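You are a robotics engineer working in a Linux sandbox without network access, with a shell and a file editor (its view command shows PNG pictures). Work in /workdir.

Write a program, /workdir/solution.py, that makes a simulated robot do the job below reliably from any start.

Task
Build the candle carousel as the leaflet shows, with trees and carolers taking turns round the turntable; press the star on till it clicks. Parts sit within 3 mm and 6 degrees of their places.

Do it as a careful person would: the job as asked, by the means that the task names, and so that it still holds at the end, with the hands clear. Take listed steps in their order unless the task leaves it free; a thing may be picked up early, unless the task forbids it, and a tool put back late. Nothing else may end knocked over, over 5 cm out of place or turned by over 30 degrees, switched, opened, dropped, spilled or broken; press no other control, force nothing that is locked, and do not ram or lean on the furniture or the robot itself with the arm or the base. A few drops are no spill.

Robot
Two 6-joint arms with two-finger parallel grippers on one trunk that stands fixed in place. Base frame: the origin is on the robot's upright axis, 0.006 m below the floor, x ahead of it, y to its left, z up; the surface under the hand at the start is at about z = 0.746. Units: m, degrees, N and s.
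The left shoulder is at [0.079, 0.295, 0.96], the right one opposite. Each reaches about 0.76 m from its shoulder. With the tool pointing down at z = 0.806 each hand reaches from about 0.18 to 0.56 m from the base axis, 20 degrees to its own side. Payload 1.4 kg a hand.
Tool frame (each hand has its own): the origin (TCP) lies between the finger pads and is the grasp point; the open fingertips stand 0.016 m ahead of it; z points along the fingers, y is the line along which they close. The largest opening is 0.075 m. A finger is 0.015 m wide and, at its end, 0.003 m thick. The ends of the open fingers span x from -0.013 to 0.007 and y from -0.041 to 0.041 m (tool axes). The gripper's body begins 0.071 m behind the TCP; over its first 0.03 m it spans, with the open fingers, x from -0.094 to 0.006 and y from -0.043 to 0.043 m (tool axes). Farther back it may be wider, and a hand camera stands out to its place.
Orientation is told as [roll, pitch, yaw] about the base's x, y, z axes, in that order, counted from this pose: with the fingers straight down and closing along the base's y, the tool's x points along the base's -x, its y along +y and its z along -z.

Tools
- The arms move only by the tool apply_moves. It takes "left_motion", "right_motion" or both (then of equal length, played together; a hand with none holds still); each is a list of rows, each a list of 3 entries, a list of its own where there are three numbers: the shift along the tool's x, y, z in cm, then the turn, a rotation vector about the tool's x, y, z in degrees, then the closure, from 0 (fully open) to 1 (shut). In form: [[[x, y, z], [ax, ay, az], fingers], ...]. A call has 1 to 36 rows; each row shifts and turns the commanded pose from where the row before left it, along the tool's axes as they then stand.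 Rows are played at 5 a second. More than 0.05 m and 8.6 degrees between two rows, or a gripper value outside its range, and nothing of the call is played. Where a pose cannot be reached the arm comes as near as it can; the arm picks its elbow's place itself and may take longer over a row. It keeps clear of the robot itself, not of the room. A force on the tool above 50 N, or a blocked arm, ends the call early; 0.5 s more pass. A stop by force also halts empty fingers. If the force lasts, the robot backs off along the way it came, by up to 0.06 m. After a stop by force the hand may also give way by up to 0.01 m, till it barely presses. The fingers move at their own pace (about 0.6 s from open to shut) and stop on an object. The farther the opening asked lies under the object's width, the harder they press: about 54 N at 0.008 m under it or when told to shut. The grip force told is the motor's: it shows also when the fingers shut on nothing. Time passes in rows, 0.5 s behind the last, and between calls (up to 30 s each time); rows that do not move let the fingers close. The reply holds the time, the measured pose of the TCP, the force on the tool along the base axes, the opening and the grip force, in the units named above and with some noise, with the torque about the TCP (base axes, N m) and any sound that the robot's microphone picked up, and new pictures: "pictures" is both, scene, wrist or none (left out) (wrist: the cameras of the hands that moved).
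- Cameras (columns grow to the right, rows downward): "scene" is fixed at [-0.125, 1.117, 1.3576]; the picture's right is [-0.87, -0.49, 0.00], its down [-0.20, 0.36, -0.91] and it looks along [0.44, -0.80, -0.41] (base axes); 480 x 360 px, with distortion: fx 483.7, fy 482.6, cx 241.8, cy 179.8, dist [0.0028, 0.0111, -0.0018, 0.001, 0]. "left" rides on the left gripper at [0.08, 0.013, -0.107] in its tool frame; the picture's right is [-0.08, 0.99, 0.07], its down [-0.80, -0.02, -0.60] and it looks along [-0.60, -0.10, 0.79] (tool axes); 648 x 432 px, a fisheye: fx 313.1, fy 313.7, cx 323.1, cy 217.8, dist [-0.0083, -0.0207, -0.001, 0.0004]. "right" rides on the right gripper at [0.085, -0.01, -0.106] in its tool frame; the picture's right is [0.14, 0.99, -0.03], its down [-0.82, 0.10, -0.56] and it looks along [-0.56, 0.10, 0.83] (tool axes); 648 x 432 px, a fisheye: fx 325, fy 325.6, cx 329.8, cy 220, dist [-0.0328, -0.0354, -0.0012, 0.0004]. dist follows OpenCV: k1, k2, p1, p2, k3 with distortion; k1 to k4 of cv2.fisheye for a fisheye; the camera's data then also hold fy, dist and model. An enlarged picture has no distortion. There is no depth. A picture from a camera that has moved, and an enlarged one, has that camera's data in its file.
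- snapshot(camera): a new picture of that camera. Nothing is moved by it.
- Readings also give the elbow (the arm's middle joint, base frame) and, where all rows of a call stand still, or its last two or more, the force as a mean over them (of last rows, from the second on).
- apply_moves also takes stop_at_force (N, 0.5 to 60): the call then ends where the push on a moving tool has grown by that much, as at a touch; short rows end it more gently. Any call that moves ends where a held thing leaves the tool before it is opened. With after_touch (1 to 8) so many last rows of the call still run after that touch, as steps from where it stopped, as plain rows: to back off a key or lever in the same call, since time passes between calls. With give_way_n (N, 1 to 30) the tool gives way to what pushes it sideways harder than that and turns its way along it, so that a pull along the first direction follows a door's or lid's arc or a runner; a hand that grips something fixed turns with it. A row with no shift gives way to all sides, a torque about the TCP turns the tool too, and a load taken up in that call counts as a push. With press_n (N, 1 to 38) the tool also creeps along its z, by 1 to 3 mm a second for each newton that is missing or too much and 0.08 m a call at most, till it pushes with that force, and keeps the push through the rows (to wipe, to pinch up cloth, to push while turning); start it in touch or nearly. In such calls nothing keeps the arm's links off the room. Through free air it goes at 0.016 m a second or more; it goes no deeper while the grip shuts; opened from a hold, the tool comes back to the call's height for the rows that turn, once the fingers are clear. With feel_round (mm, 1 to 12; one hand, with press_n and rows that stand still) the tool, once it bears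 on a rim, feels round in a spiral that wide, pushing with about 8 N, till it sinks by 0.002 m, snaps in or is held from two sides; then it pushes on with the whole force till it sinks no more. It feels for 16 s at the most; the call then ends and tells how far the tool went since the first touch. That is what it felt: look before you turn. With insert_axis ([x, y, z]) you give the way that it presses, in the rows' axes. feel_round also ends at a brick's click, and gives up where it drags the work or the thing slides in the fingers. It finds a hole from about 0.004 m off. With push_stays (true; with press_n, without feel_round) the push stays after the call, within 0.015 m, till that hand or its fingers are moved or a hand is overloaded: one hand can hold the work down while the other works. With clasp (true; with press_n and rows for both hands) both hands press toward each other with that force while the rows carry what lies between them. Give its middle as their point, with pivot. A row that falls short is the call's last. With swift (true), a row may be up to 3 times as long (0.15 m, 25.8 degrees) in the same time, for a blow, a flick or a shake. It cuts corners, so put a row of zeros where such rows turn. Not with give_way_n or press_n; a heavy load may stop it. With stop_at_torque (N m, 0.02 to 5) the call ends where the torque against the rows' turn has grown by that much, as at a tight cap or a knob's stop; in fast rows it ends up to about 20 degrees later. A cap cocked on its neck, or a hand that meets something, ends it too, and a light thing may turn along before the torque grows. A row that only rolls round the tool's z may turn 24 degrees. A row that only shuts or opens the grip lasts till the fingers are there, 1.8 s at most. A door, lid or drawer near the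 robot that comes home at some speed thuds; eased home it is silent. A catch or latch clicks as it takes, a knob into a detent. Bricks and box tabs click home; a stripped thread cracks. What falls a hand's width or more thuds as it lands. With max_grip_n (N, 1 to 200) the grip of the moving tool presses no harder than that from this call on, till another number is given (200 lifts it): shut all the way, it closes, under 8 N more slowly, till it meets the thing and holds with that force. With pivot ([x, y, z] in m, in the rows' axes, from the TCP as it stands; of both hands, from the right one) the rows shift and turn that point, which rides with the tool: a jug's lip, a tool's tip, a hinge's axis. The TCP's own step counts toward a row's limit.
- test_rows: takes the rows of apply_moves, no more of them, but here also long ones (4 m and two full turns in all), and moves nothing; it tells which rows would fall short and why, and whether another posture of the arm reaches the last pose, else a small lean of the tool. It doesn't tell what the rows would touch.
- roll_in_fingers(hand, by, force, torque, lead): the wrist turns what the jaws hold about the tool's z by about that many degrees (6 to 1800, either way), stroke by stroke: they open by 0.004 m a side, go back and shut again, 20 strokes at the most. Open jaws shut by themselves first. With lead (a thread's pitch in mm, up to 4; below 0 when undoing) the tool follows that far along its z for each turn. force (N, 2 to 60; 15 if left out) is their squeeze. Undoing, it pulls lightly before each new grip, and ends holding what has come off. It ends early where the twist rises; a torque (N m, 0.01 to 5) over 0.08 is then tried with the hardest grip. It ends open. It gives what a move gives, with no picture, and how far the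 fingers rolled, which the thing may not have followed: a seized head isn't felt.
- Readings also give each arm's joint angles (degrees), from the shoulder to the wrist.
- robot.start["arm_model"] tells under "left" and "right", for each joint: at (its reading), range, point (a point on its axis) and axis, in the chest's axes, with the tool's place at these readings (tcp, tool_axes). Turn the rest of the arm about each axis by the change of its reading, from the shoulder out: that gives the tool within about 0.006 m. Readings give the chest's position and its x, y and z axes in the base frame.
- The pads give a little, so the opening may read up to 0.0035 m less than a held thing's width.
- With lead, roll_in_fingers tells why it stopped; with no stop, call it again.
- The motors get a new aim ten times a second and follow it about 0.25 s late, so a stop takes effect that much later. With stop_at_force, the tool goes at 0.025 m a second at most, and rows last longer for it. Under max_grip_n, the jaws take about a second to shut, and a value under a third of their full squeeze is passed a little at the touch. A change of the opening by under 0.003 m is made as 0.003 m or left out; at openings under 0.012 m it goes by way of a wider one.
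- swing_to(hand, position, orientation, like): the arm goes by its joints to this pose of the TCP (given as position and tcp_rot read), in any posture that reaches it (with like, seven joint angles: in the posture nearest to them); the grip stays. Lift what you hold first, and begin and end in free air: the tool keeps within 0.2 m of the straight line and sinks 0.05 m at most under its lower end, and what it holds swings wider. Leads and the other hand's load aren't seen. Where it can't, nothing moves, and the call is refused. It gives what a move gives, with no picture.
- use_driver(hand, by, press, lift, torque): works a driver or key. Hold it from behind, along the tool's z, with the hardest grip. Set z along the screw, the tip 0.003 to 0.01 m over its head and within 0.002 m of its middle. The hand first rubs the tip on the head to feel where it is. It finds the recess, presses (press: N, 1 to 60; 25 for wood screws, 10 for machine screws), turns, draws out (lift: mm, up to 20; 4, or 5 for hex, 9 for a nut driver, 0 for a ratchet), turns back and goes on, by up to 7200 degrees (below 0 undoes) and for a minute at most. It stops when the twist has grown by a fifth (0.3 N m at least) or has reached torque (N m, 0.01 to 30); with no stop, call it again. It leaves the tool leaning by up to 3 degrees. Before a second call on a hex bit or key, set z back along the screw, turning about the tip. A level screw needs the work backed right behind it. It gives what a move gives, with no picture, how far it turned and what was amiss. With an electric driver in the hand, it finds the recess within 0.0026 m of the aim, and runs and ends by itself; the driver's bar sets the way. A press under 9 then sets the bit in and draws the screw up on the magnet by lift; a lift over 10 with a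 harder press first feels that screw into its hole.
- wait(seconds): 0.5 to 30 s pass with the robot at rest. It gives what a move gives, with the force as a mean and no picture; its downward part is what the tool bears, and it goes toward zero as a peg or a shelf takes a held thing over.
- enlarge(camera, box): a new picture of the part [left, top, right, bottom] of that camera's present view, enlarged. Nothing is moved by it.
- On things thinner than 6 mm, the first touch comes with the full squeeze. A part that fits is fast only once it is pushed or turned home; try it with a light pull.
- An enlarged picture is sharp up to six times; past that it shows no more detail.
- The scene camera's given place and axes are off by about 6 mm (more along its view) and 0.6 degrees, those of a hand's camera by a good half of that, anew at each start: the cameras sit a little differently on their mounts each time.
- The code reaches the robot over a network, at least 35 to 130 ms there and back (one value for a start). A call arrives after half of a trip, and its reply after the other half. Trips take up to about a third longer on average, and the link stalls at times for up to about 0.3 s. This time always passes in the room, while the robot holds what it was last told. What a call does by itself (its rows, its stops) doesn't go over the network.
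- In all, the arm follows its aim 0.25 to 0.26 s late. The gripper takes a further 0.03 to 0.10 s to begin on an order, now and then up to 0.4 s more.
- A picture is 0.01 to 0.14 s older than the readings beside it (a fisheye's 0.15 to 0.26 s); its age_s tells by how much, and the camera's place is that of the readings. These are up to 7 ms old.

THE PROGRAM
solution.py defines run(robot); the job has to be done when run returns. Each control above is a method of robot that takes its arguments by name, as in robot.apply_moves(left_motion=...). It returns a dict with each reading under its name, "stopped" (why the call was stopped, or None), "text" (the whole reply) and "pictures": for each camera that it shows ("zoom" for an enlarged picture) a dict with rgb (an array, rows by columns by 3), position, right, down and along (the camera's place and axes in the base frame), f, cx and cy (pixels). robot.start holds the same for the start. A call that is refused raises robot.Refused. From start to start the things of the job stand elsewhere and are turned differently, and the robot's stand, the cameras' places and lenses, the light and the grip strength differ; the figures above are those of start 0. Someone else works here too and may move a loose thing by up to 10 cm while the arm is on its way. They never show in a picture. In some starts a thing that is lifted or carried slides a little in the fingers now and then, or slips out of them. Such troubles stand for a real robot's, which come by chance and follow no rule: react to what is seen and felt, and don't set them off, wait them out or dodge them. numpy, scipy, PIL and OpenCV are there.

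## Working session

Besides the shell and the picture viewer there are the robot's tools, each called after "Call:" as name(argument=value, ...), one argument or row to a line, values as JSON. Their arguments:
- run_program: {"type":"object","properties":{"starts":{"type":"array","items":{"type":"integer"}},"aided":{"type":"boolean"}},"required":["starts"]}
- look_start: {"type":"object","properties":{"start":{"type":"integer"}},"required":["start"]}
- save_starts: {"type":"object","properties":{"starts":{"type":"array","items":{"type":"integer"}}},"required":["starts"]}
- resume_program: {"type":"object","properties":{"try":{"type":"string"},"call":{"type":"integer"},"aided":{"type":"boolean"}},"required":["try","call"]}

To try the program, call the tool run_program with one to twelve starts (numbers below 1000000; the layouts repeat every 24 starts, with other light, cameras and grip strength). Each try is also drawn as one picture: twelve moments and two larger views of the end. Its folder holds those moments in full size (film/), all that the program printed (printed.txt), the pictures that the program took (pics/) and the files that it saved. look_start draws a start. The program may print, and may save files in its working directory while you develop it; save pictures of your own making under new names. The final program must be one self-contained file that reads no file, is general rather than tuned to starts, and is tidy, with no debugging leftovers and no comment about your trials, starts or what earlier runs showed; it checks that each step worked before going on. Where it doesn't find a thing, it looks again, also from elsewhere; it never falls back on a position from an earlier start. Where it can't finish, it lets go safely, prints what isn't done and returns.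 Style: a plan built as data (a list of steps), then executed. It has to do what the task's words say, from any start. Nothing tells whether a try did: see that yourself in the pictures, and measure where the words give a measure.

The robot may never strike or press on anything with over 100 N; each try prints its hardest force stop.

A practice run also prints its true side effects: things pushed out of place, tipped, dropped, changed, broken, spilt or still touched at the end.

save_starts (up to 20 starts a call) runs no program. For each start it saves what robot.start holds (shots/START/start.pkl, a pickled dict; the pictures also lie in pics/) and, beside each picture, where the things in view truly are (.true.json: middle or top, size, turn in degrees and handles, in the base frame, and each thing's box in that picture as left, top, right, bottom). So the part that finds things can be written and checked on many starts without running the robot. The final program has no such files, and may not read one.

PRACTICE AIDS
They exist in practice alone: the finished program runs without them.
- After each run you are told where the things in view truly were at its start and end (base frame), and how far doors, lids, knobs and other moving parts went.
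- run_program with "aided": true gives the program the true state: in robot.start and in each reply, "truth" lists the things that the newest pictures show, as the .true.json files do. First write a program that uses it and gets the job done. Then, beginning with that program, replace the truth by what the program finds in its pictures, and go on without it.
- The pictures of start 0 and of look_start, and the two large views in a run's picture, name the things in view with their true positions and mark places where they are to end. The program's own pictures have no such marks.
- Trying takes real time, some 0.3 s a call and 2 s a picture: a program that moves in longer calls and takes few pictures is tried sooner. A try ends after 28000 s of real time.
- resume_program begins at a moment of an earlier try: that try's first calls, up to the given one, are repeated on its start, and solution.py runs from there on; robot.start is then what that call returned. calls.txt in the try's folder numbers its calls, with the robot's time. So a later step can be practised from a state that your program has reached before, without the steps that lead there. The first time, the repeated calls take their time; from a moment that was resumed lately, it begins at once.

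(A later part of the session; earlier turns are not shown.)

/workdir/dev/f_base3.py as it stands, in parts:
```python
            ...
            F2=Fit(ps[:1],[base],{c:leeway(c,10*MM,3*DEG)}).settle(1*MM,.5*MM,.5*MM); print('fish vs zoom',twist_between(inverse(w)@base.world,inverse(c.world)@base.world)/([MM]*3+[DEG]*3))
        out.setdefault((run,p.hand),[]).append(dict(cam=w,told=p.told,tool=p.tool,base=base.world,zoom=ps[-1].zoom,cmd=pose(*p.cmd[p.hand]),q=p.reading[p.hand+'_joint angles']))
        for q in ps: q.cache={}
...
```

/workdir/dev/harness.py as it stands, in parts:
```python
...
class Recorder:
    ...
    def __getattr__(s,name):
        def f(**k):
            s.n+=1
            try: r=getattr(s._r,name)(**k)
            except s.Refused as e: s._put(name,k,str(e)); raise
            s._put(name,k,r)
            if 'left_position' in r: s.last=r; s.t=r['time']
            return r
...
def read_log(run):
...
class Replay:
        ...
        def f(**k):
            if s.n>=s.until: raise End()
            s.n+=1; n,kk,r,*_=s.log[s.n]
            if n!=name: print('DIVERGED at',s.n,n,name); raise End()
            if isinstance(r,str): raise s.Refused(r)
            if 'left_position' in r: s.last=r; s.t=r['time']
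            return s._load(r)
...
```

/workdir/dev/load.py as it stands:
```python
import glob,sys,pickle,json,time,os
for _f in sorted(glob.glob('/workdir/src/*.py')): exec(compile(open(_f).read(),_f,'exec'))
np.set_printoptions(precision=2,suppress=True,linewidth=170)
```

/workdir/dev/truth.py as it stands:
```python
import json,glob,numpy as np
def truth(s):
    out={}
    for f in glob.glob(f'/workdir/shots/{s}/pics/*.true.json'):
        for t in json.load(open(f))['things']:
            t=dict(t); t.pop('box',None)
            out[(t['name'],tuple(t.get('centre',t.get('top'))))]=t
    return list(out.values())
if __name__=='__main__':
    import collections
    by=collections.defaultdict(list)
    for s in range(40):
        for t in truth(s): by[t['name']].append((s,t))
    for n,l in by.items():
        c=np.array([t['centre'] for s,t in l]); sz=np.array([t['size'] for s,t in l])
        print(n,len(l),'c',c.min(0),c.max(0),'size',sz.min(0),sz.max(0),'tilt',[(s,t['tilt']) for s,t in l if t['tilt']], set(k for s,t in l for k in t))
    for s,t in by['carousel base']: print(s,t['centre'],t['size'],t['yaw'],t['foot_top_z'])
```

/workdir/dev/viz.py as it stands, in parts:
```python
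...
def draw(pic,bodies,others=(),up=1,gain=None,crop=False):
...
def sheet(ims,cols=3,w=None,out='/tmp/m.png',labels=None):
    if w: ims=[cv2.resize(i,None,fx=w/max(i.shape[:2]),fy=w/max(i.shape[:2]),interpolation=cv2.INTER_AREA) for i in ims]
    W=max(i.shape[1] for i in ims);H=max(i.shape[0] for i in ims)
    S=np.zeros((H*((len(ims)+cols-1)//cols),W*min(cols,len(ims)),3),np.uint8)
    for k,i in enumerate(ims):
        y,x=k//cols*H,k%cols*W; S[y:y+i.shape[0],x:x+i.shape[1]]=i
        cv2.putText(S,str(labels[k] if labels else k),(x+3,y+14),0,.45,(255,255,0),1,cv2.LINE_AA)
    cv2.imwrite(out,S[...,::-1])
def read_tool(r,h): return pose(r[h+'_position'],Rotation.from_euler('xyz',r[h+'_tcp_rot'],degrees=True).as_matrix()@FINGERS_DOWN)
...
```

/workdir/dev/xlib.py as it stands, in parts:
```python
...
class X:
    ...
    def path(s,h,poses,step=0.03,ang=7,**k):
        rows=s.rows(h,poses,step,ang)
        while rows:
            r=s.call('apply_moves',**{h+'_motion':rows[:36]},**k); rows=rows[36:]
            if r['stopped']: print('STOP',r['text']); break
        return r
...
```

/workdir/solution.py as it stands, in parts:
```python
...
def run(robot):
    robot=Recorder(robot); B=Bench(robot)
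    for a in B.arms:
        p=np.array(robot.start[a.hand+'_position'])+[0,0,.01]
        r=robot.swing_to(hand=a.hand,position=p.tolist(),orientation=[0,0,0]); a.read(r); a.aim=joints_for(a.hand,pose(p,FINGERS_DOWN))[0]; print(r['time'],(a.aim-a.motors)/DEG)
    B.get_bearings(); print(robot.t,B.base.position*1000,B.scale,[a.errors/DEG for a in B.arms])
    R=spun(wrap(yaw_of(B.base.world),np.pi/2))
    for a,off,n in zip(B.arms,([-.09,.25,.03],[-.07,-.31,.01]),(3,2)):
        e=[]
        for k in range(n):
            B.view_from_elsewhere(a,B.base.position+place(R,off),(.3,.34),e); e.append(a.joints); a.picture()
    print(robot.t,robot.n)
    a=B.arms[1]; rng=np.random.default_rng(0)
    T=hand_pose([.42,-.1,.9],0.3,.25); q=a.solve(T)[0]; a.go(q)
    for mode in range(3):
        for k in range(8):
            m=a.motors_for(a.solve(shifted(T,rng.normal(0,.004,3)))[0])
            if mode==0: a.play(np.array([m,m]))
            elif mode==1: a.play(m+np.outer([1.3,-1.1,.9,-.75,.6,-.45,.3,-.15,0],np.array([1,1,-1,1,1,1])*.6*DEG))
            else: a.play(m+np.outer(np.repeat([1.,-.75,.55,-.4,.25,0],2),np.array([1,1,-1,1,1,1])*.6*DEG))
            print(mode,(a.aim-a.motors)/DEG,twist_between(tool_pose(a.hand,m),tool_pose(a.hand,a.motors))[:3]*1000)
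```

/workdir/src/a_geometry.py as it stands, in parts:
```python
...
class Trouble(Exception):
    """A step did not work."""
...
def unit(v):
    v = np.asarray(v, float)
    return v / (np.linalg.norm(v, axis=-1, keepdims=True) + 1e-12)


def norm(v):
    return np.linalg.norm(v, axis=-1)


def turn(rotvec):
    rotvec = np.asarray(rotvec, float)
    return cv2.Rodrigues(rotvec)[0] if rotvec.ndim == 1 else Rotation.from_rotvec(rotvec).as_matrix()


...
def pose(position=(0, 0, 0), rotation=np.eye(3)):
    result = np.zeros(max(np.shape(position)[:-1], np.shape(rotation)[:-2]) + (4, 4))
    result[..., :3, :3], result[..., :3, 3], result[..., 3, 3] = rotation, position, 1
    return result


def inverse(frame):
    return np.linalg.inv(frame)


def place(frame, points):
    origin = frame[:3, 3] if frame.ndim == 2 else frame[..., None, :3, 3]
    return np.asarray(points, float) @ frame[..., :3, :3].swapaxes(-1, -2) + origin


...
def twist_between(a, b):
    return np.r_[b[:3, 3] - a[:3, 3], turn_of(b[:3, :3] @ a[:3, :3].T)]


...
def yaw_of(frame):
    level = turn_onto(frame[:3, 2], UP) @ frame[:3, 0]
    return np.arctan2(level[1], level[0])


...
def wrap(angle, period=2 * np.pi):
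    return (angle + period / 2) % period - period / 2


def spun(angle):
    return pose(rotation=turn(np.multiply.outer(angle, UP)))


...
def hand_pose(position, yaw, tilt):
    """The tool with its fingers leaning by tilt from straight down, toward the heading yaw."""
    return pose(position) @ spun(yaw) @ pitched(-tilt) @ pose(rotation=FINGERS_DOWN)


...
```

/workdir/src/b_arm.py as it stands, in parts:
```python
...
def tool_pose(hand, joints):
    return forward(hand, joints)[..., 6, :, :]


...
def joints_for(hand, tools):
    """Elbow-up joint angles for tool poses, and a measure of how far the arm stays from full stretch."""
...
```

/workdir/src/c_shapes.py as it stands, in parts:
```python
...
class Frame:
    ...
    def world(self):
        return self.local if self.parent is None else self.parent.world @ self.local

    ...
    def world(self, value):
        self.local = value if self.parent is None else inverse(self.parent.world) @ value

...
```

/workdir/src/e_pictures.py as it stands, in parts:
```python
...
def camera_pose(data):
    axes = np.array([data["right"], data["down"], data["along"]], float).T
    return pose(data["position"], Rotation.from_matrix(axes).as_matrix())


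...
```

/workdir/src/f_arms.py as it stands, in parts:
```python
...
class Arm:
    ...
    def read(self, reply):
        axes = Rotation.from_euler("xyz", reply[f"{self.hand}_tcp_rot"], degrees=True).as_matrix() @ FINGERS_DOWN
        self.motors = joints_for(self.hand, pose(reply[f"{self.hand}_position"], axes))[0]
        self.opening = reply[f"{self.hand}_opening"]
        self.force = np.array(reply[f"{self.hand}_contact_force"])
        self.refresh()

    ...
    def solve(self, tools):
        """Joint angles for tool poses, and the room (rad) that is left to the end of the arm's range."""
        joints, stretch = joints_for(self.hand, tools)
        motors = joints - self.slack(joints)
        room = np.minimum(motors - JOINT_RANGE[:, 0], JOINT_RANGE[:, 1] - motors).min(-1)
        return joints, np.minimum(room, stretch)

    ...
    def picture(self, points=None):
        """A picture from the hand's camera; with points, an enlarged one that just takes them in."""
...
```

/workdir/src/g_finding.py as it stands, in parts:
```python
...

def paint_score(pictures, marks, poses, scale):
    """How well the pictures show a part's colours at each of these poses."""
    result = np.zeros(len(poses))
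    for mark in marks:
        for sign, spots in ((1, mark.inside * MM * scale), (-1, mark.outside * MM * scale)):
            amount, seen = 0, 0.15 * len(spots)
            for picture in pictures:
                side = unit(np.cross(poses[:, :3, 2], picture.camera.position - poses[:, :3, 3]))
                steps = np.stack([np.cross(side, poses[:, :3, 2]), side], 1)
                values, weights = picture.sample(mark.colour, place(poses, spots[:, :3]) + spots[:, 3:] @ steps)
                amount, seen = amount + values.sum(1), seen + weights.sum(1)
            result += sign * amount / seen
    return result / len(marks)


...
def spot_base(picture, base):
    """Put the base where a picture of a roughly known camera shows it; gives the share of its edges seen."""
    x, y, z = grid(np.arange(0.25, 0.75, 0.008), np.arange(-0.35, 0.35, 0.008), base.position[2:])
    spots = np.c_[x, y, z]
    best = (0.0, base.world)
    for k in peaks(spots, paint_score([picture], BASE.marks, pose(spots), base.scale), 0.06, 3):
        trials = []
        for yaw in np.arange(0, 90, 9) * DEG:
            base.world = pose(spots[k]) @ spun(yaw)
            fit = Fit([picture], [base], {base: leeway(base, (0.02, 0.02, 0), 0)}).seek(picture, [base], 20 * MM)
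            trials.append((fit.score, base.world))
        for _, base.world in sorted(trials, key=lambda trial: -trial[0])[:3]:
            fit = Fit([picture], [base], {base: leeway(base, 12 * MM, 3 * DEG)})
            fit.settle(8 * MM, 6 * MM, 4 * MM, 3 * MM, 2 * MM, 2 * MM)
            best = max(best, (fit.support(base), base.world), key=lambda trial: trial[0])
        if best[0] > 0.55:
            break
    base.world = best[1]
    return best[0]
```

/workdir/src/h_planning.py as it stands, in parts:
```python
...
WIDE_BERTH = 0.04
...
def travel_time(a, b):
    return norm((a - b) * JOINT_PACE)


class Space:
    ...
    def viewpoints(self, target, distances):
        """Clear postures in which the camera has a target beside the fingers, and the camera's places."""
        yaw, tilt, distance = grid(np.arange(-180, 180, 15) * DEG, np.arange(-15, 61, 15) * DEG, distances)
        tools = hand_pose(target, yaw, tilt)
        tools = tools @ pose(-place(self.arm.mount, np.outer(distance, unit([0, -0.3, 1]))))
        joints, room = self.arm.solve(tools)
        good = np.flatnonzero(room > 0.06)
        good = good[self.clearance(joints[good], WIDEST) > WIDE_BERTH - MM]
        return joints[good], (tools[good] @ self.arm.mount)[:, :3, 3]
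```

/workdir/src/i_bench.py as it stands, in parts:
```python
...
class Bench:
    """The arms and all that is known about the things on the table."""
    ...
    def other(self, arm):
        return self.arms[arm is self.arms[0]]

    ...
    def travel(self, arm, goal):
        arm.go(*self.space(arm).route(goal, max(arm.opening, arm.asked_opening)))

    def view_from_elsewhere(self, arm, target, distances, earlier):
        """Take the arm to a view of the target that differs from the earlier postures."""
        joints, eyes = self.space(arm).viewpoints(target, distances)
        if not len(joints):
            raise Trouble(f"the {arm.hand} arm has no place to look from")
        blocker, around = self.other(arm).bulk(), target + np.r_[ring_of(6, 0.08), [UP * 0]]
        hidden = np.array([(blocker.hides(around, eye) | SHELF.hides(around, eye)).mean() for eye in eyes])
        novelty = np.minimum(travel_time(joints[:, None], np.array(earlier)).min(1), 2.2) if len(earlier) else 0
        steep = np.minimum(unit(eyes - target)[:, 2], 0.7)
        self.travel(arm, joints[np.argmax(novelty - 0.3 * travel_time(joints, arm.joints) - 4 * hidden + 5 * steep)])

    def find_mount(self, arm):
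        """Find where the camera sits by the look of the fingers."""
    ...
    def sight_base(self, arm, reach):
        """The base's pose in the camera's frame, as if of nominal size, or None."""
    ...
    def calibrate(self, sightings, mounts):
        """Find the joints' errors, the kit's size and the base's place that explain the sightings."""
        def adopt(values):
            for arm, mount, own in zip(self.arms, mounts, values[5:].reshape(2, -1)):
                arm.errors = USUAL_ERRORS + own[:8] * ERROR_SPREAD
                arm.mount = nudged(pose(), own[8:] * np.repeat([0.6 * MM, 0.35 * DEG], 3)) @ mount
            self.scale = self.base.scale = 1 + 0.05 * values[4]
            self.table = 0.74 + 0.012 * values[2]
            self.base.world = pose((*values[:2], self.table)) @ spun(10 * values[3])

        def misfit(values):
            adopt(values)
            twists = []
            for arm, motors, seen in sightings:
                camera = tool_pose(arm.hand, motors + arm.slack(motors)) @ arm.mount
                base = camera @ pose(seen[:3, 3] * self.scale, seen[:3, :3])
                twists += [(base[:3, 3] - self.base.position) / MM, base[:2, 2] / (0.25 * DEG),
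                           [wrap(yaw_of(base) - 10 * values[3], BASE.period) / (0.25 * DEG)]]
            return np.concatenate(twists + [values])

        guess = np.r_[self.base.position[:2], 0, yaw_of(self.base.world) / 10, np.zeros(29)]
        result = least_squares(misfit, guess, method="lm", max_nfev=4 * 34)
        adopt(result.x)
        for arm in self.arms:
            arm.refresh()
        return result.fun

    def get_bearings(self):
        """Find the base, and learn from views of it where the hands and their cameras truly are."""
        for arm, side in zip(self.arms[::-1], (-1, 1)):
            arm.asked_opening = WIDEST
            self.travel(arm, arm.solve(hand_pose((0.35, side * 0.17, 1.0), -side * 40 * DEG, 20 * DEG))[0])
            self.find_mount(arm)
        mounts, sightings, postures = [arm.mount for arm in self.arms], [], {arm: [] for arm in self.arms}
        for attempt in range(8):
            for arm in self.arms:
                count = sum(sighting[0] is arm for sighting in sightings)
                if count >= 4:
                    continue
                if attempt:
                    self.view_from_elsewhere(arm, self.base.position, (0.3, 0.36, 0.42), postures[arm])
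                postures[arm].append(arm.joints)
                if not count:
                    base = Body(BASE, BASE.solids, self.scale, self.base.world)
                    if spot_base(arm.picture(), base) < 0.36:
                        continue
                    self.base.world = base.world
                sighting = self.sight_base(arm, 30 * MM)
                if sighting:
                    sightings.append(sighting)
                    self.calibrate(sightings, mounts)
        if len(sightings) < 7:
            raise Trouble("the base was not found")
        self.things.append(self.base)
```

Call:
run_program(
  starts=[20,6],
  aided=true,
)

```text
start 20: the program crashed; ended at 12 s after 12 calls; force stops 0; side effects: none; picture: runs/008_start20/film.png
truly, at the start (base frame, m): carousel base middle [0.402, 0.081, 0.759], turned -89.0 degrees; carousel turntable middle [0.275, -0.292, 0.772], turned -81.0 degrees; green fir tree middle [0.333, 0.517, 0.754], turned -3.0 degrees; red caroler middle [0.225, 0.503, 0.754], turned 0.0 degrees; green fir tree middle [0.164, 0.478, 0.771], turned 151.0 degrees; red caroler middle [0.285, 0.326, 0.775], turned 169.0 degrees; carousel pillar middle [0.418, 0.427, 0.816], turned -152.0 degrees; carousel candle middle [0.355, 0.426, 0.785], turned 132.0 degrees; carousel pillar middle [0.419, 0.366, 0.816], turned -137.0 degrees; carousel candle middle [0.356, 0.365, 0.785], turned 121.0 degrees; carousel pillar middle [0.42, 0.306, 0.816], turned 15.0 degrees; carousel candle middle [0.357, 0.305, 0.785], turned 160.0 degrees; carousel pillar middle [0.421, 0.245, 0.816], turned -89.0 degrees; carousel candle middle [0.358, 0.244, 0.785], turned -89.0 degrees; carousel cross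 middle [0.227, -0.162, 0.762], turned 101.0 degrees; carousel spindle middle [0.234, 0.393, 0.831], turned -63.0 degrees
truly, at the end (base frame, m): carousel base middle [0.402, 0.081, 0.759], turned -89.0 degrees; carousel turntable middle [0.275, -0.292, 0.772], turned -81.0 degrees; green fir tree middle [0.333, 0.517, 0.754], turned -3.0 degrees; red caroler middle [0.225, 0.503, 0.754], turned 0.0 degrees; green fir tree middle [0.164, 0.478, 0.771], turned 151.0 degrees; red caroler middle [0.285, 0.326, 0.775], turned 169.0 degrees; carousel pillar middle [0.418, 0.427, 0.816], turned -152.0 degrees; carousel candle middle [0.355, 0.426, 0.785], turned 132.0 degrees; carousel pillar middle [0.419, 0.366, 0.816], turned -137.0 degrees; carousel candle middle [0.356, 0.365, 0.785], turned 121.0 degrees; carousel pillar middle [0.42, 0.306, 0.816], turned 15.0 degrees; carousel candle middle [0.357, 0.305, 0.785], turned 160.0 degrees; carousel pillar middle [0.421, 0.245, 0.816], turned -89.0 degrees; carousel candle middle [0.358, 0.244, 0.785], turned -89.0 degrees; carousel cross middle [0.227, -0.162, 0.762], turned 101.0 degrees; carousel spindle middle [0.234, 0.393, 0.831], turned -63.0 degrees
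0.8 [-0.04  0.25 -0.62  0.47 -0.01 -0.16]
1.6 [-0.05  0.32 -0.05  0.05  0.26 -0.15]
Traceback (most recent call last):
  File "solution.py", line 9, in run
    B.get_bearings(); print(robot.t,B.base.position*1000,B.scale,[a.errors/DEG for a in B.arms])
    ~~~~~~~~~~~~~~^^
  File "/workdir/src/i_bench.py", line 99, in get_bearings
    self.view_from_elsewhere(arm, self.base.position, (0.3, 0.36, 0.42), postures[arm])
    ~~~~~~~~~~~~~~~~~~~~~~~~^^^^^^^^^^^^^^^^^^^^^^^^^^^^^^^^^^^^^^^^^^^^^^^^^^^^^^^^^^^
  File "/workdir/src/i_bench.py", line 30, in view_from_elsewhere
    raise Trouble(f"the {arm.hand} arm has no place to look from")
load.Trouble: the right arm has no place to look from

start 6: the program crashed; ended at 9 s after 10 calls; force stops 0; side effects: none; picture: runs/008_start6/film.png
truly, at the start (base frame, m): carousel base middle [0.482, 0.082, 0.754], turned -88.0 degrees; carousel turntable middle [0.344, -0.311, 0.765], turned 114.0 degrees; green fir tree middle [0.368, 0.434, 0.766], turned -89.0 degrees; red caroler middle [0.349, 0.325, 0.769], turned -170.0 degrees; green fir tree middle [0.274, 0.344, 0.766], turned -174.0 degrees; red caroler middle [0.369, 0.356, 0.769], turned -144.0 degrees; carousel pillar middle [0.512, 0.404, 0.807], turned 165.0 degrees; carousel candle middle [0.453, 0.4, 0.778], turned -6.0 degrees; carousel pillar middle [0.515, 0.347, 0.807], turned 166.0 degrees; carousel candle middle [0.456, 0.344, 0.778], turned 167.0 degrees; carousel pillar middle [0.518, 0.291, 0.807], turned -64.0 degrees; carousel candle middle [0.46, 0.287, 0.778], turned -31.0 degrees; carousel pillar middle [0.522, 0.234, 0.807], turned -87.0 degrees; carousel candle middle [0.463, 0.231, 0.778], turned -87.0 degrees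; carousel cross middle [0.353, -0.163, 0.756], turned 102.0 degrees; carousel spindle middle [0.325, 0.382, 0.821], turned 12.0 degrees
truly, at the end (base frame, m): carousel base middle [0.482, 0.082, 0.754], turned -88.0 degrees; carousel turntable middle [0.344, -0.311, 0.765], turned 114.0 degrees; green fir tree middle [0.368, 0.434, 0.766], turned -89.0 degrees; red caroler middle [0.349, 0.325, 0.769], turned -170.0 degrees; green fir tree middle [0.274, 0.344, 0.766], turned -174.0 degrees; red caroler middle [0.369, 0.356, 0.769], turned -144.0 degrees; carousel pillar middle [0.512, 0.404, 0.807], turned 165.0 degrees; carousel candle middle [0.453, 0.4, 0.778], turned -6.0 degrees; carousel pillar middle [0.515, 0.347, 0.807], turned 166.0 degrees; carousel candle middle [0.456, 0.344, 0.778], turned 167.0 degrees; carousel pillar middle [0.518, 0.291, 0.807], turned -64.0 degrees; carousel candle middle [0.46, 0.287, 0.778], turned -31.0 degrees; carousel pillar middle [0.522, 0.234, 0.807], turned -87.0 degrees; carousel candle middle [0.463, 0.231, 0.778], turned -87.0 degrees; carousel cross middle [0.353, -0.163, 0.756], turned 102.0 degrees; carousel spindle middle [0.325, 0.382, 0.821], turned 12.0 degrees
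0.8 [-0.02  0.1  -0.02  0.06  0.15 -0.28]
1.6 [ 0.09 -0.55 -0.16  0.14 -0.01 -0.1 ]
Traceback (most recent call last):
  File "solution.py", line 9, in run
    B.get_bearings(); print(robot.t,B.base.position*1000,B.scale,[a.errors/DEG for a in B.arms])
    ~~~~~~~~~~~~~~^^
  File "/workdir/src/i_bench.py", line 99, in get_bearings
    self.view_from_elsewhere(arm, self.base.position, (0.3, 0.36, 0.42), postures[arm])
    ~~~~~~~~~~~~~~~~~~~~~~~~^^^^^^^^^^^^^^^^^^^^^^^^^^^^^^^^^^^^^^^^^^^^^^^^^^^^^^^^^^^
  File "/workdir/src/i_bench.py", line 30, in view_from_elsewhere
    raise Trouble(f"the {arm.hand} arm has no place to look from")
load.Trouble: the left arm has no place to look from
```

```bash
cd /workdir && python - <<'E'
s=open('/workdir/src/i_bench.py').read()
a=s.index('        for arm, side in zip(self.arms[::-1]')
s=s[:a]+'''        for arm in self.arms:
            self.stand_by(arm)
        for arm in self.arms:
            self.find_mount(arm)
        mounts, sightings = [arm.mount for arm in self.arms], []
        for arm in self.arms[::-1]:
            self.stand_by(self.other(arm))
            postures, count = [], 0
            while count < 4:
                if len(postures) > 9:
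                    raise Trouble("the base was not found")
                if postures:
                    self.view_from_elsewhere(arm, self.base.position, (0.32, 0.38, 0.44), postures)
                postures.append(arm.joints)
                if not count and spot_base(arm.picture(), self.base) < FAINTLY_SEEN:
                    continue
                sighting = self.sight_base(arm, 30 * MM)
                if sighting:
                    count += 1
                    sightings.append(sighting)
                    self.calibrate(sightings, mounts)
        self.things.append(self.base)
'''
s=s.replace('''    def view_from_elsewhere''','''    def stand_by(self, arm):
        side, arm.asked_opening = np.sign(SHOULDER[arm.hand][1]), WIDEST
        goal = arm.solve(hand_pose((0.36, side * 0.27, 1.01), -side * 35 * DEG, 20 * DEG))[0]
        if travel_time(goal, arm.joints) > 0.1:
            self.travel(arm, goal)

    def view_from_elsewhere''')
open('/workdir/src/i_bench.py','w').write(s)
s=open('/workdir/src/g_finding.py').read()
s=s.replace("def paint_score","FAINTLY_SEEN = 0.36\n\n\ndef paint_score").replace("best = (0.0, base.world)","best = (0.99 * FAINTLY_SEEN, base.world)")
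open('/workdir/src/g_finding.py','w').write(s)
s=open('/workdir/src/h_planning.py').read()
s=s.replace("> WIDE_BERTH - MM]","> 0.025]")
open('/workdir/src/h_planning.py','w').write(s)
E
sed -i 's/(.3,.34),e)/(.3,.34,.38),e)/' solution.py
cat > dev/fake.py <<'E'
"""A robot that only has kinematics."""
from load import *
class Fake:
    class Refused(Exception): pass
    def __init__(s,start):
        s.start=pickle.load(open(f'/workdir/shots/{start}/start.pkl','rb')); s.last=dict(s.start); s.t=0; s.n=0; s.pics=0
        s.aim={h:pose(s.start[h+'_position'],Rotation.from_euler('xyz',s.start[h+'_tcp_rot'],degrees=True).as_matrix()@FINGERS_DOWN) for h in HANDS}; s.trail=[]
    def apply_moves(s,**k):
        s.n+=1
        for h in HANDS:
            for sh,rv,g in k.get(h+'_motion',[]):
                assert norm(sh)<=5 and norm(rv)<=8.6,(sh,rv)
                s.aim[h]=s.aim[h]@pose(np.array(sh)/100,turn(np.array(rv)*DEG)); s.last[h+'_opening']=.075*(1-g); s.t+=.2
            s.last[h+'_position']=s.aim[h][:3,3]; s.last[h+'_tcp_rot']=Rotation.from_matrix(s.aim[h][:3,:3]@FINGERS_DOWN).as_euler('xyz',degrees=True)
        s.t+=.6; return dict(s.last)
E
cat > /tmp/c.py <<'E'
import sys; sys.path.insert(0,'/workdir/dev')
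from fake import *
from truth import truth
for s in range(24):
    r=Fake(s); B=Bench(r); T=[t for t in truth(s) if 'base' in t['name']][0]; B.base.world=pose(T['centre'][:2]+T['foot_top_z'][:1])@spun(T['yaw']*DEG); t=time.process_time()
    try:
        for a in B.arms: B.stand_by(a)
        o=[]
        for a in B.arms[::-1]:
            B.stand_by(B.other(a)); e=[a.joints]
            for k in range(3): B.view_from_elsewhere(a,B.base.position,(.32,.38,.44),e); e.append(a.joints); o.append(unit((a.tool.world@a.mount)[:3,3]-B.base.position)[2])
        R=spun(wrap(yaw_of(B.base.world),np.pi/2))
        for a,off,n in zip(B.arms,([-.09,.25,.03],[-.07,-.31,.01]),(3,2)):
            e=[]
            for k in range(n): B.view_from_elsewhere(a,B.base.position+place(R,off),(.3,.34,.38),e); e.append(a.joints)
        print(s,round(r.t),r.n,round(time.process_time()-t,1),np.array(o))
    except Trouble as e: print(s,r.n,e)
E
python /tmp/c.py
```

```text
0 34 14 0.2 [0.84 0.84 0.68 0.81 0.81 0.81]
1 38 14 0.2 [0.86 0.69 0.69 0.98 0.76 0.98]
2 33 14 0.2 [0.79 0.79 0.79 0.77 0.77 0.77]
3 34 14 0.2 [0.81 0.99 0.81 0.77 0.77 0.77]
4 33 14 0.2 [0.76 0.76 0.76 0.67 0.67 0.67]
5 35 14 0.2 [0.83 0.83 0.66 0.76 0.98 0.76]
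6 35 14 0.2 [0.8  0.8  0.62 0.76 0.98 0.76]
7 34 14 0.2 [0.83 0.83 0.65 0.78 0.78 0.78]
8 37 14 0.2 [0.76 0.98 0.76 0.83 0.99 0.83]
9 33 14 0.2 [0.8  0.62 0.62 0.77 0.77 0.77]
10 2 the right arm has no place to look from
11 37 14 0.2 [0.86 1.   0.86 0.79 0.79 0.79]
12 38 14 0.2 [0.8  0.8  0.8  0.92 0.99 0.92]
13 34 14 0.2 [0.83 0.83 0.83 0.78 0.78 0.78]
14 33 14 0.2 [0.85 0.69 0.85 0.84 0.84 0.67]
15 34 14 0.2 [0.78 0.78 0.78 0.79 0.79 0.79]
16 33 14 0.2 [0.76 0.76 0.76 0.67 0.67 0.67]
17 41 14 0.2 [0.8  0.99 0.8  1.   0.85 1.  ]
18 34 14 0.2 [0.82 0.82 0.65 0.77 0.77 0.77]
19 32 14 0.2 [0.8  0.8  0.62 0.81 0.81 0.81]
20 40 14 0.2 [0.82 0.82 0.82 0.99 0.79 0.99]
21 6 the left arm has no place to look from
22 42 14 0.2 [0.83 0.99 0.83 0.8  0.99 0.8 ]
23 37 14 0.2 [0.78 0.99 0.78 0.78 0.98 0.91]
```

```bash
cd /workdir && sed -i 's/np.arange(-15, 61, 15) \* DEG, distances/np.arange(-10, 71, 10) * DEG, distances/' src/h_planning.py && sed -i 's/(0.32, 0.38, 0.44), postures/(0.32, 0.37, 0.42, 0.48), postures/' src/i_bench.py && python - <<'E'
s=open('/workdir/src/i_bench.py').read()
s=s.replace("""        steep = np.minimum(unit(eyes - target)[:, 2], 0.7)
        self.travel(arm, joints[np.argmax(novelty - 0.3 * travel_time(joints, arm.joints) - 4 * hidden + 5 * steep)])""","""        merit = novelty - 4 * hidden + 5 * np.minimum(unit(eyes - target)[:, 2], 0.7) - 4 * norm(eyes - target)
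        self.travel(arm, joints[np.argmax(merit - 0.3 * travel_time(joints, arm.joints))])""")
open('/workdir/src/i_bench.py','w').write(s)
E
sed -i 's/(.32,.38,.44)/(.32,.37,.42,.48)/' /tmp/c.py; python /tmp/c.py | grep -c place
```

```text
0
```

Call:
run_program(
  starts=[20],
  aided=true,
)

```text
start 20: the program ran to its end; ended at 106 s after 58 calls; force stops 0; side effects: none; picture: runs/009_start20/film.png
truly, at the start (base frame, m): carousel base middle [0.402, 0.081, 0.759], turned -89.0 degrees; carousel turntable middle [0.275, -0.292, 0.772], turned -81.0 degrees; green fir tree middle [0.333, 0.517, 0.754], turned -3.0 degrees; red caroler middle [0.225, 0.503, 0.754], turned 0.0 degrees; green fir tree middle [0.164, 0.478, 0.771], turned 151.0 degrees; red caroler middle [0.285, 0.326, 0.775], turned 169.0 degrees; carousel pillar middle [0.418, 0.427, 0.816], turned -152.0 degrees; carousel candle middle [0.355, 0.426, 0.785], turned 132.0 degrees; carousel pillar middle [0.419, 0.366, 0.816], turned -137.0 degrees; carousel candle middle [0.356, 0.365, 0.785], turned 121.0 degrees; carousel pillar middle [0.42, 0.306, 0.816], turned 15.0 degrees; carousel candle middle [0.357, 0.305, 0.785], turned 160.0 degrees; carousel pillar middle [0.421, 0.245, 0.816], turned -89.0 degrees; carousel candle middle [0.358, 0.244, 0.785], turned -89.0 degrees; carousel cross middle [0.227, -0.162, 0.762], turned 101.0 degrees; carousel spindle middle [0.234, 0.393, 0.831], turned -63.0 degrees
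truly, at the end (base frame, m): carousel base middle [0.402, 0.081, 0.759], turned -89.0 degrees; carousel turntable middle [0.275, -0.292, 0.772], turned -81.0 degrees; green fir tree middle [0.333, 0.517, 0.754], turned -3.0 degrees; red caroler middle [0.225, 0.503, 0.754], turned 0.0 degrees; green fir tree middle [0.164, 0.478, 0.771], turned 151.0 degrees; red caroler middle [0.285, 0.326, 0.775], turned 169.0 degrees; carousel pillar middle [0.418, 0.427, 0.816], turned -152.0 degrees; carousel candle middle [0.355, 0.426, 0.785], turned 132.0 degrees; carousel pillar middle [0.419, 0.366, 0.816], turned -137.0 degrees; carousel candle middle [0.356, 0.365, 0.785], turned 121.0 degrees; carousel pillar middle [0.42, 0.306, 0.816], turned 15.0 degrees; carousel candle middle [0.357, 0.305, 0.785], turned 160.0 degrees; carousel pillar middle [0.421, 0.245, 0.816], turned -89.0 degrees; carousel candle middle [0.358, 0.244, 0.785], turned -89.0 degrees; carousel cross middle [0.227, -0.162, 0.762], turned 101.0 degrees; carousel spindle middle [0.234, 0.393, 0.831], turned -63.0 degrees
0.8 [-0.03  0.16 -0.41  0.25  0.   -0.17]
1.6 [-0.17  0.3  -0.23  0.25  0.26 -0.13]
34.2 [404.93  70.85 737.19] 1.064045234841212 [array([-0.64,  0.11, -0.4 , -1.17, -1.11, -0.65,  0.62, -0.02]), array([-1.14,  0.96,  0.25,  1.03, -0.54,  2.18,  0.78,  0.03])]
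52.8 33
0 [-0.05  0.22 -0.12 -0.06  0.01  0.35] [-0.83  0.25  0.92]
0 [-0.06  0.07  0.13 -0.16 -0.03  0.27] [-0.31  0.68  1.05]
0 [ 0.08  0.33 -0.51  0.12 -0.04 -0.06] [-1.22 -1.32 -0.11]
0 [ 0.04 -0.46  0.1  -0.22 -0.05  0.02] [-0.64 -0.51 -2.78]
0 [ 0.09 -0.31  0.12 -0.17 -0.09 -0.05] [-0.13 -0.55 -1.58]
0 [-0.18  0.44 -0.21  0.01  0.03  0.27] [-1.2   0.92  2.02]
0 [ 0.04  0.54 -0.54  0.25 -0.04 -0.04] [-0.88 -0.74  1.34]
0 [-0.14  0.4  -0.38  0.07  0.14  0.15] [-1.4   0.04  1.02]
1 [-0.08 -0.06 -0.08  0.05  0.07  0.01] [-0.42  0.24 -0.79]
1 [-0.05 -0.14 -0.01 -0.04  0.04 -0.02] [-0.39  0.01 -1.02]
1 [-0.03  0.02 -0.05 -0.18  0.14 -0.04] [-0.73 -0.71 -0.21]
1 [-0.07  0.01 -0.23  0.02  0.11 -0.1 ] [-0.97 -0.48 -1.07]
1 [-0.24 -0.06 -0.19 -0.19  0.25  0.17] [-2.08  0.09 -1.41]
1 [ 0.04  0.03 -0.06 -0.06  0.   -0.1 ] [-0.3  -0.62 -0.12]
1 [ 0.04  0.02 -0.03 -0.18  0.02 -0.11] [-0.54 -0.81 -0.08]
1 [-0.19 -0.16 -0.06  0.11  0.2   0.  ] [-0.36  0.7  -1.39]
2 [ 0.06 -0.06 -0.34  0.22  0.02 -0.12] [-0.39 -0.89 -1.99]
2 [ 0.19  0.03 -0.18  0.19 -0.01 -0.08] [ 0.65 -1.29 -0.57]
2 [-0.16 -0.14 -0.27  0.2   0.19  0.09] [-0.89  0.28 -2.17]
2 [-0.04 -0.08 -0.1   0.1  -0.04  0.07] [-0.34  0.33 -0.97]
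2 [ 0.01  0.16 -0.1  -0.03 -0.02  0.01] [-0.42 -0.28  0.59]
2 [ 0.01  0.07 -0.07 -0.04 -0.1   0.01] [-0.53 -0.02  0.14]
2 [ 0.02 -0.14  0.27 -0.38 -0.09 -0.08] [-0.4  -0.19  0.11]
2 [-0.04  0.07 -0.05  0.14 -0.03  0.03] [0.16 0.53 0.28]
```

```bash
cd /workdir/dev && cat > /tmp/c.py <<'E'
import sys; sys.path.insert(0,'/workdir/dev')
from viz import *
from harness import *
r=Replay('009'); B=Bench(r)
for a in B.arms: a.read(r.swing_to())
oc=Bench.calibrate; om=Bench.find_mount
def cal(s,S,m):
    t=time.time(); f=oc(s,S,m); print(len(S),s.base.position*1000,s.scale,time.time()-t)
    if len(S)==8: print(f[:48].reshape(-1,6)); print(f[53:].reshape(2,-1)); print(np.array([x[1] for x in S])/DEG)
Bench.calibrate=cal
def fm(s,a):
    m=a.mount; print('mount',om(s,a),twist_between(m,a.mount)/U)
Bench.find_mount=fm
ims=[]; os_=Fit.support
def sup(s,b):
    v=os_(s,b); ims.append(draw(s.pictures[0],[b])); return v
Fit.support=sup
B.get_bearings(); print(r.truth[0])
sheet([i for i in ims if i.shape[0]==648][1:13],4,450)
E
python /tmp/c.py
```

```text
mount 0.6272403639489562 [-0.07  0.39  2.78  0.25  0.32 -0.06]
mount 0.40996650661489137 [ 0.84 -1.52 -0.15  0.33 -0.1  -0.62]
1 [408.68  69.42 747.84] 1.0436213797798086 0.04586911201477051
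2 [388.8   77.33 743.44] 1.0573698279449995 0.09816765785217285
3 [397.96  80.32 735.45] 1.0720556474567733 0.14353299140930176
4 [397.43  79.71 736.25] 1.0705235785524405 0.19808316230773926
5 [402.04  74.18 737.17] 1.0671609144829735 0.2431485652923584
6 [405.23  72.27 736.29] 1.0689766860879826 0.2920651435852051
7 [404.82  70.97 737.36] 1.0644188791877576 0.344606876373291
8 [404.93  70.85 737.19] 1.064045234841212 0.38654375076293945
[[ 0.05 -0.14 -0.86  1.3   0.76 -0.75]
 [-1.76  0.25  0.55 -1.41  0.57  0.72]
 [ 1.46  0.24  0.06  1.05 -1.48 -0.48]
 [-0.43  0.04  0.42 -0.19 -0.38 -0.02]
 [-0.36 -0.17 -2.14  0.43 -0.46  0.88]
 [-0.28 -0.74  0.47  0.67  0.73 -0.58]
 [ 1.27 -0.2   1.53  0.59  0.98 -0.13]
 [ 0.05  0.73 -0.05  1.13  0.93  0.36]]
[[-1.28  0.19 -0.5  -0.53 -0.56 -0.43 -0.71 -1.82  0.4  -0.19 -0.06  0.05 -0.67  0.19]
 [-2.28  1.6   0.31  0.47 -0.27  1.45 -0.31 -1.47 -0.98  0.33  0.31 -1.54 -0.78 -0.49]]
[[   4.37   -0.6     8.15  -24.92    9.87   29.  ]
 [  50.62   37.67  -36.32  -11.28   -5.73  -35.11]
 [  41.51   42.94  -44.24   -7.79    7.35   44.97]
 [  46.86    6.57    6.47  -35.1     0.16   -4.04]
 [  -4.24   -1.1     8.62  -25.02  -10.26  -29.19]
 [ -40.62   22.26   -8.76  -15.76   11.05 -108.18]
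 [ -43.85   21.57   -6.77  -18.15   10.21   59.46]
 [ -35.18   29.61  -21.46   -7.05    1.58    6.68]]
{'name': 'carousel base', 'centre': [0.402, 0.081, 0.759], 'size': [0.216, 0.216, 0.033], 'yaw': -89.0, 'tilt': 0, 'foot_top_z': [0.743, 0.776]}
```

View /tmp/m.png

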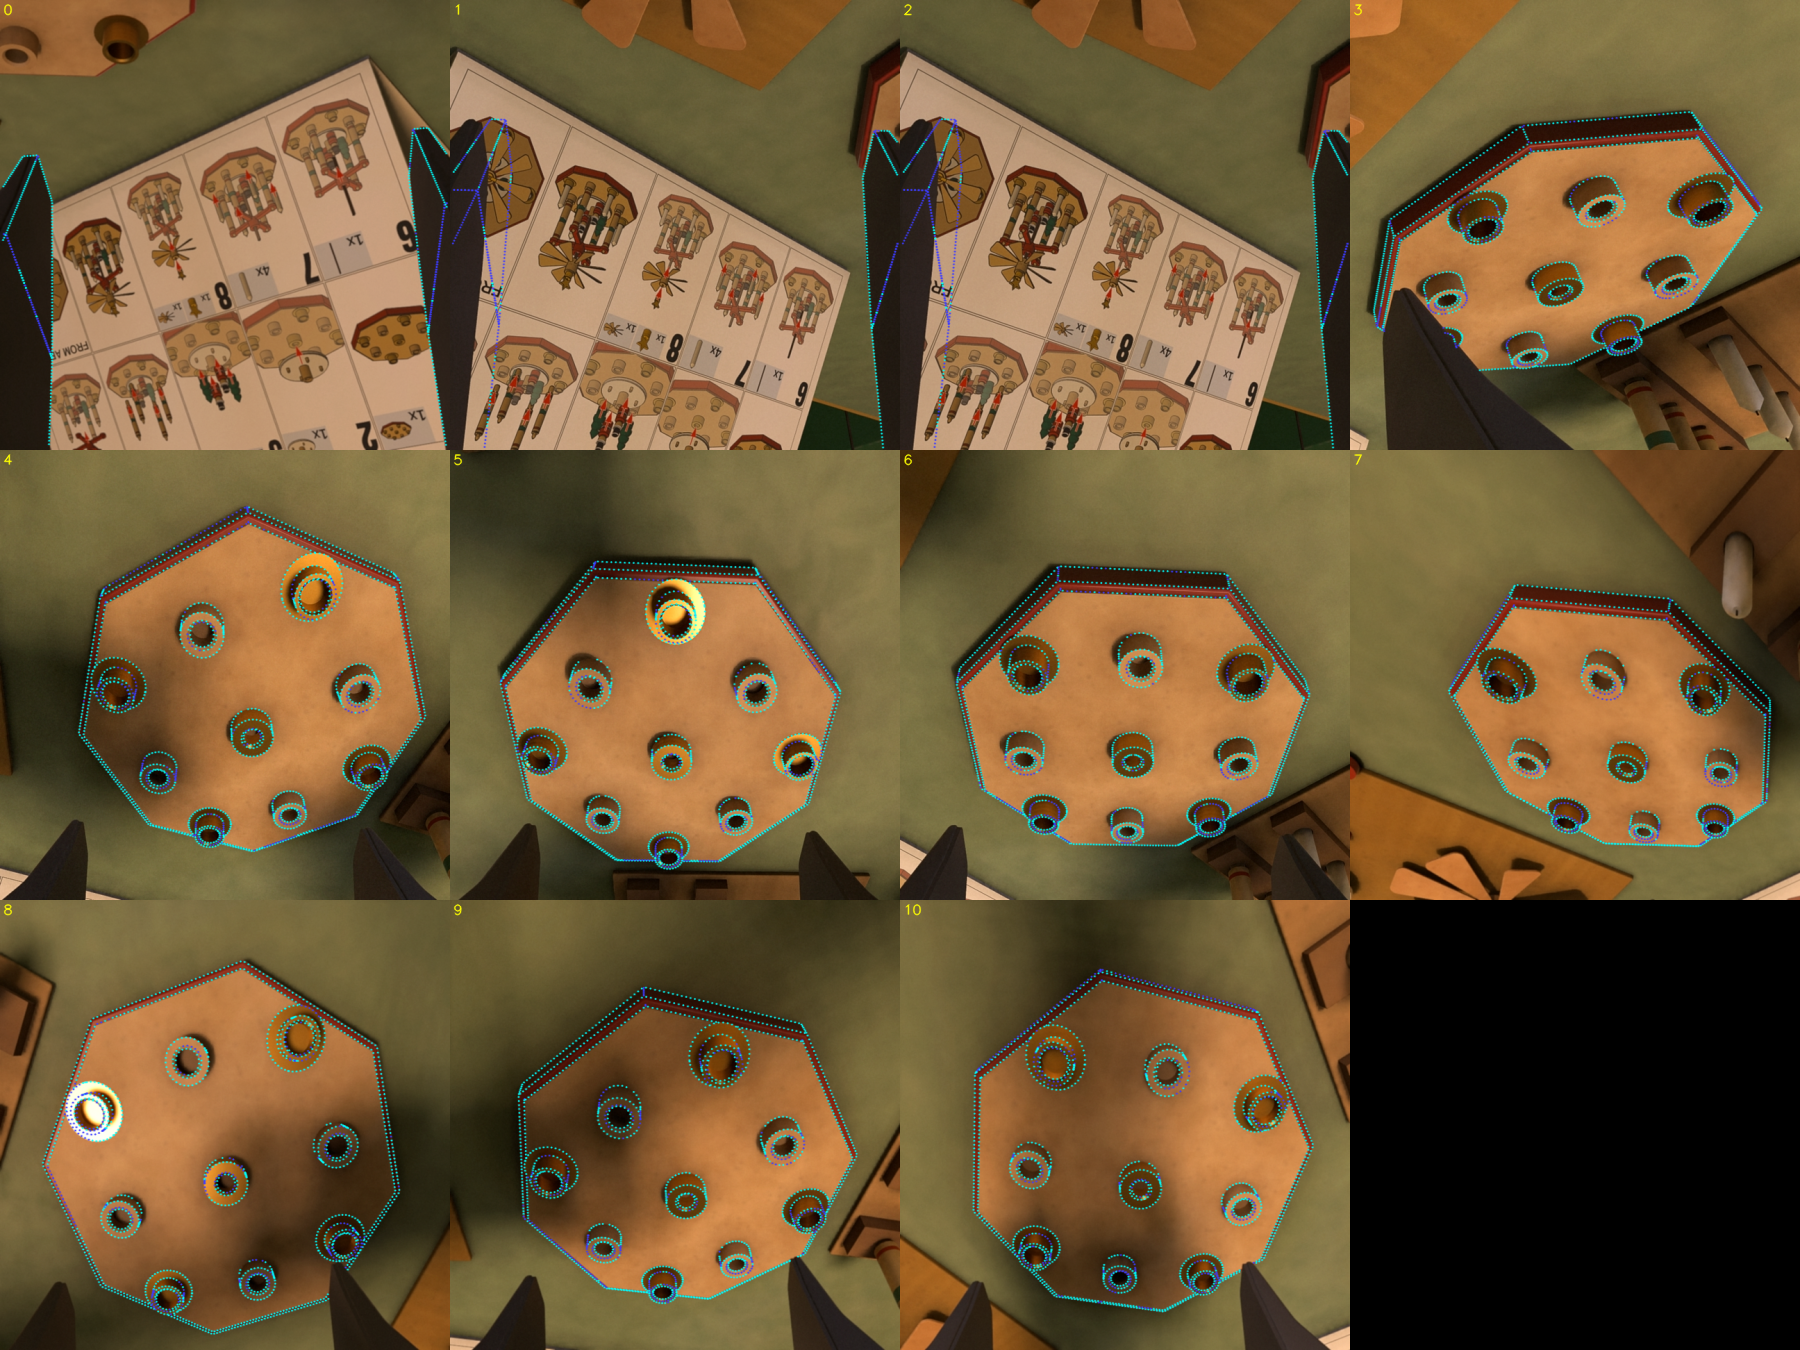

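```bash
cd /workdir/dev && cat > /tmp/c.py <<'E'
import sys; sys.path.insert(0,'/workdir/dev')
from viz import *
from harness import *
np.set_printoptions(precision=3)
L=read_log('009'); 
for h in HANDS:
  D=[];P=[];C=[];last=None
  for n,k,r,*_ in L:
    if 'left_position' in r:
        last=r; j=np.array(r[h+'_joint angles']); q=joints_for(h,read_tool(r,h))[0]/DEG
        if n=='start' or len(D)==9: print(j,q)
        sg=-1 if h=='left' else 1
        u=np.array([sg*j[0],j[1],j[3]-90,j[4]-90,sg*(j[5]-90),-sg*j[6]]); D.append(u-q); P.append((tool_pose(h,u*DEG)[:3,3]-r[h+'_position'])*1000)
    elif k.get('camera')==h:
        c=camera_pose(list(r['pictures'].values())[0]); C.append((inverse(read_tool(last,h))@c,inverse(tool_pose(h,u*DEG))@c))
  print(np.mean(D,0),np.std(D,0),np.mean(P,0),np.std(P,0))
  for i in (0,1): print(np.std([twist_between(C[0][i],c[i])/U for c in C],0))
print([r['left_tcp_rot']+r['left_position']+r['left_joint angles'] for n,k,r,*_ in L[-6:]]); print(repr(L[0][2]['pictures']['left']['right'].tolist()))
E
python /tmp/c.py
```

```text
[ 4.4 -1.   0.  95.4 85.9 90.3  4.5] [-4.534 -0.99   5.354 -4.141  0.283  4.534]
[  40.6   22.2    0.    81.3   74.2  101.  -108.2] [ -40.615   22.261   -8.764  -15.757   11.048 -108.176]
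[  0.008   0.013  -0.023   0.058 -12.22   -0.022] [ 0.035  0.021  0.029  0.057 14.752  0.054] [ -6.415 -34.206  -8.743] [ 8.533 42.056  9.107]
[0.222 0.091 0.091 0.037 0.041 0.03 ]
[11.59  12.853 27.854 10.771 12.531  2.124]
[52.8 34.6  0.  63.6 81.9 90.2 52.5] [ 52.778  34.496 -26.372  -8.167  -0.22  -52.478]
[  4.5  -1.8   0.   98.3  63.5  79.6 -26.8] [  4.424  -1.795   8.332 -26.464  10.447  26.816]
[ 0.004  0.005 -0.009 -0.004 -1.575 -0.015] [ 0.045  0.043  0.066  0.061 10.432  0.044] [-3.862 -5.777  1.871] [ 7.159 28.738  3.383]
[0.126 0.152 0.143 0.045 0.024 0.037]
[ 7.983 10.813 17.515  9.061  8.197  1.278]
[[-1.7, 10.4, -118.7, 0.3044, 0.3404, 0.9799, 7.0, -13.1, 0.0, 118.6, 72.3, 100.3, -111.8], [-1.7, 10.4, -118.7, 0.3044, 0.3404, 0.9799, 7.0, -13.1, 0.0, 118.6, 72.3, 100.3, -111.8], [-1.7, 10.4, -118.7, 0.3044, 0.3404, 0.9799, 7.0, -13.1, 0.0, 118.6, 72.3, 100.3, -111.8], [-1.7, 10.4, -118.7, 0.3044, 0.3404, 0.9799, 7.0, -13.1, 0.0, 118.6, 72.3, 100.3, -111.8], [-1.7, 10.4, -118.7, 0.3044, 0.3404, 0.9799, 7.0, -13.1, 0.0, 118.6, 72.3, 100.3, -111.8], [-1.7, 10.4, -118.7, 0.3044, 0.3404, 0.9799, 7.0, -13.1, 0.0, 118.6, 72.3, 100.3, -111.8]]
[0.0582, 0.9971, 0.0494]
```

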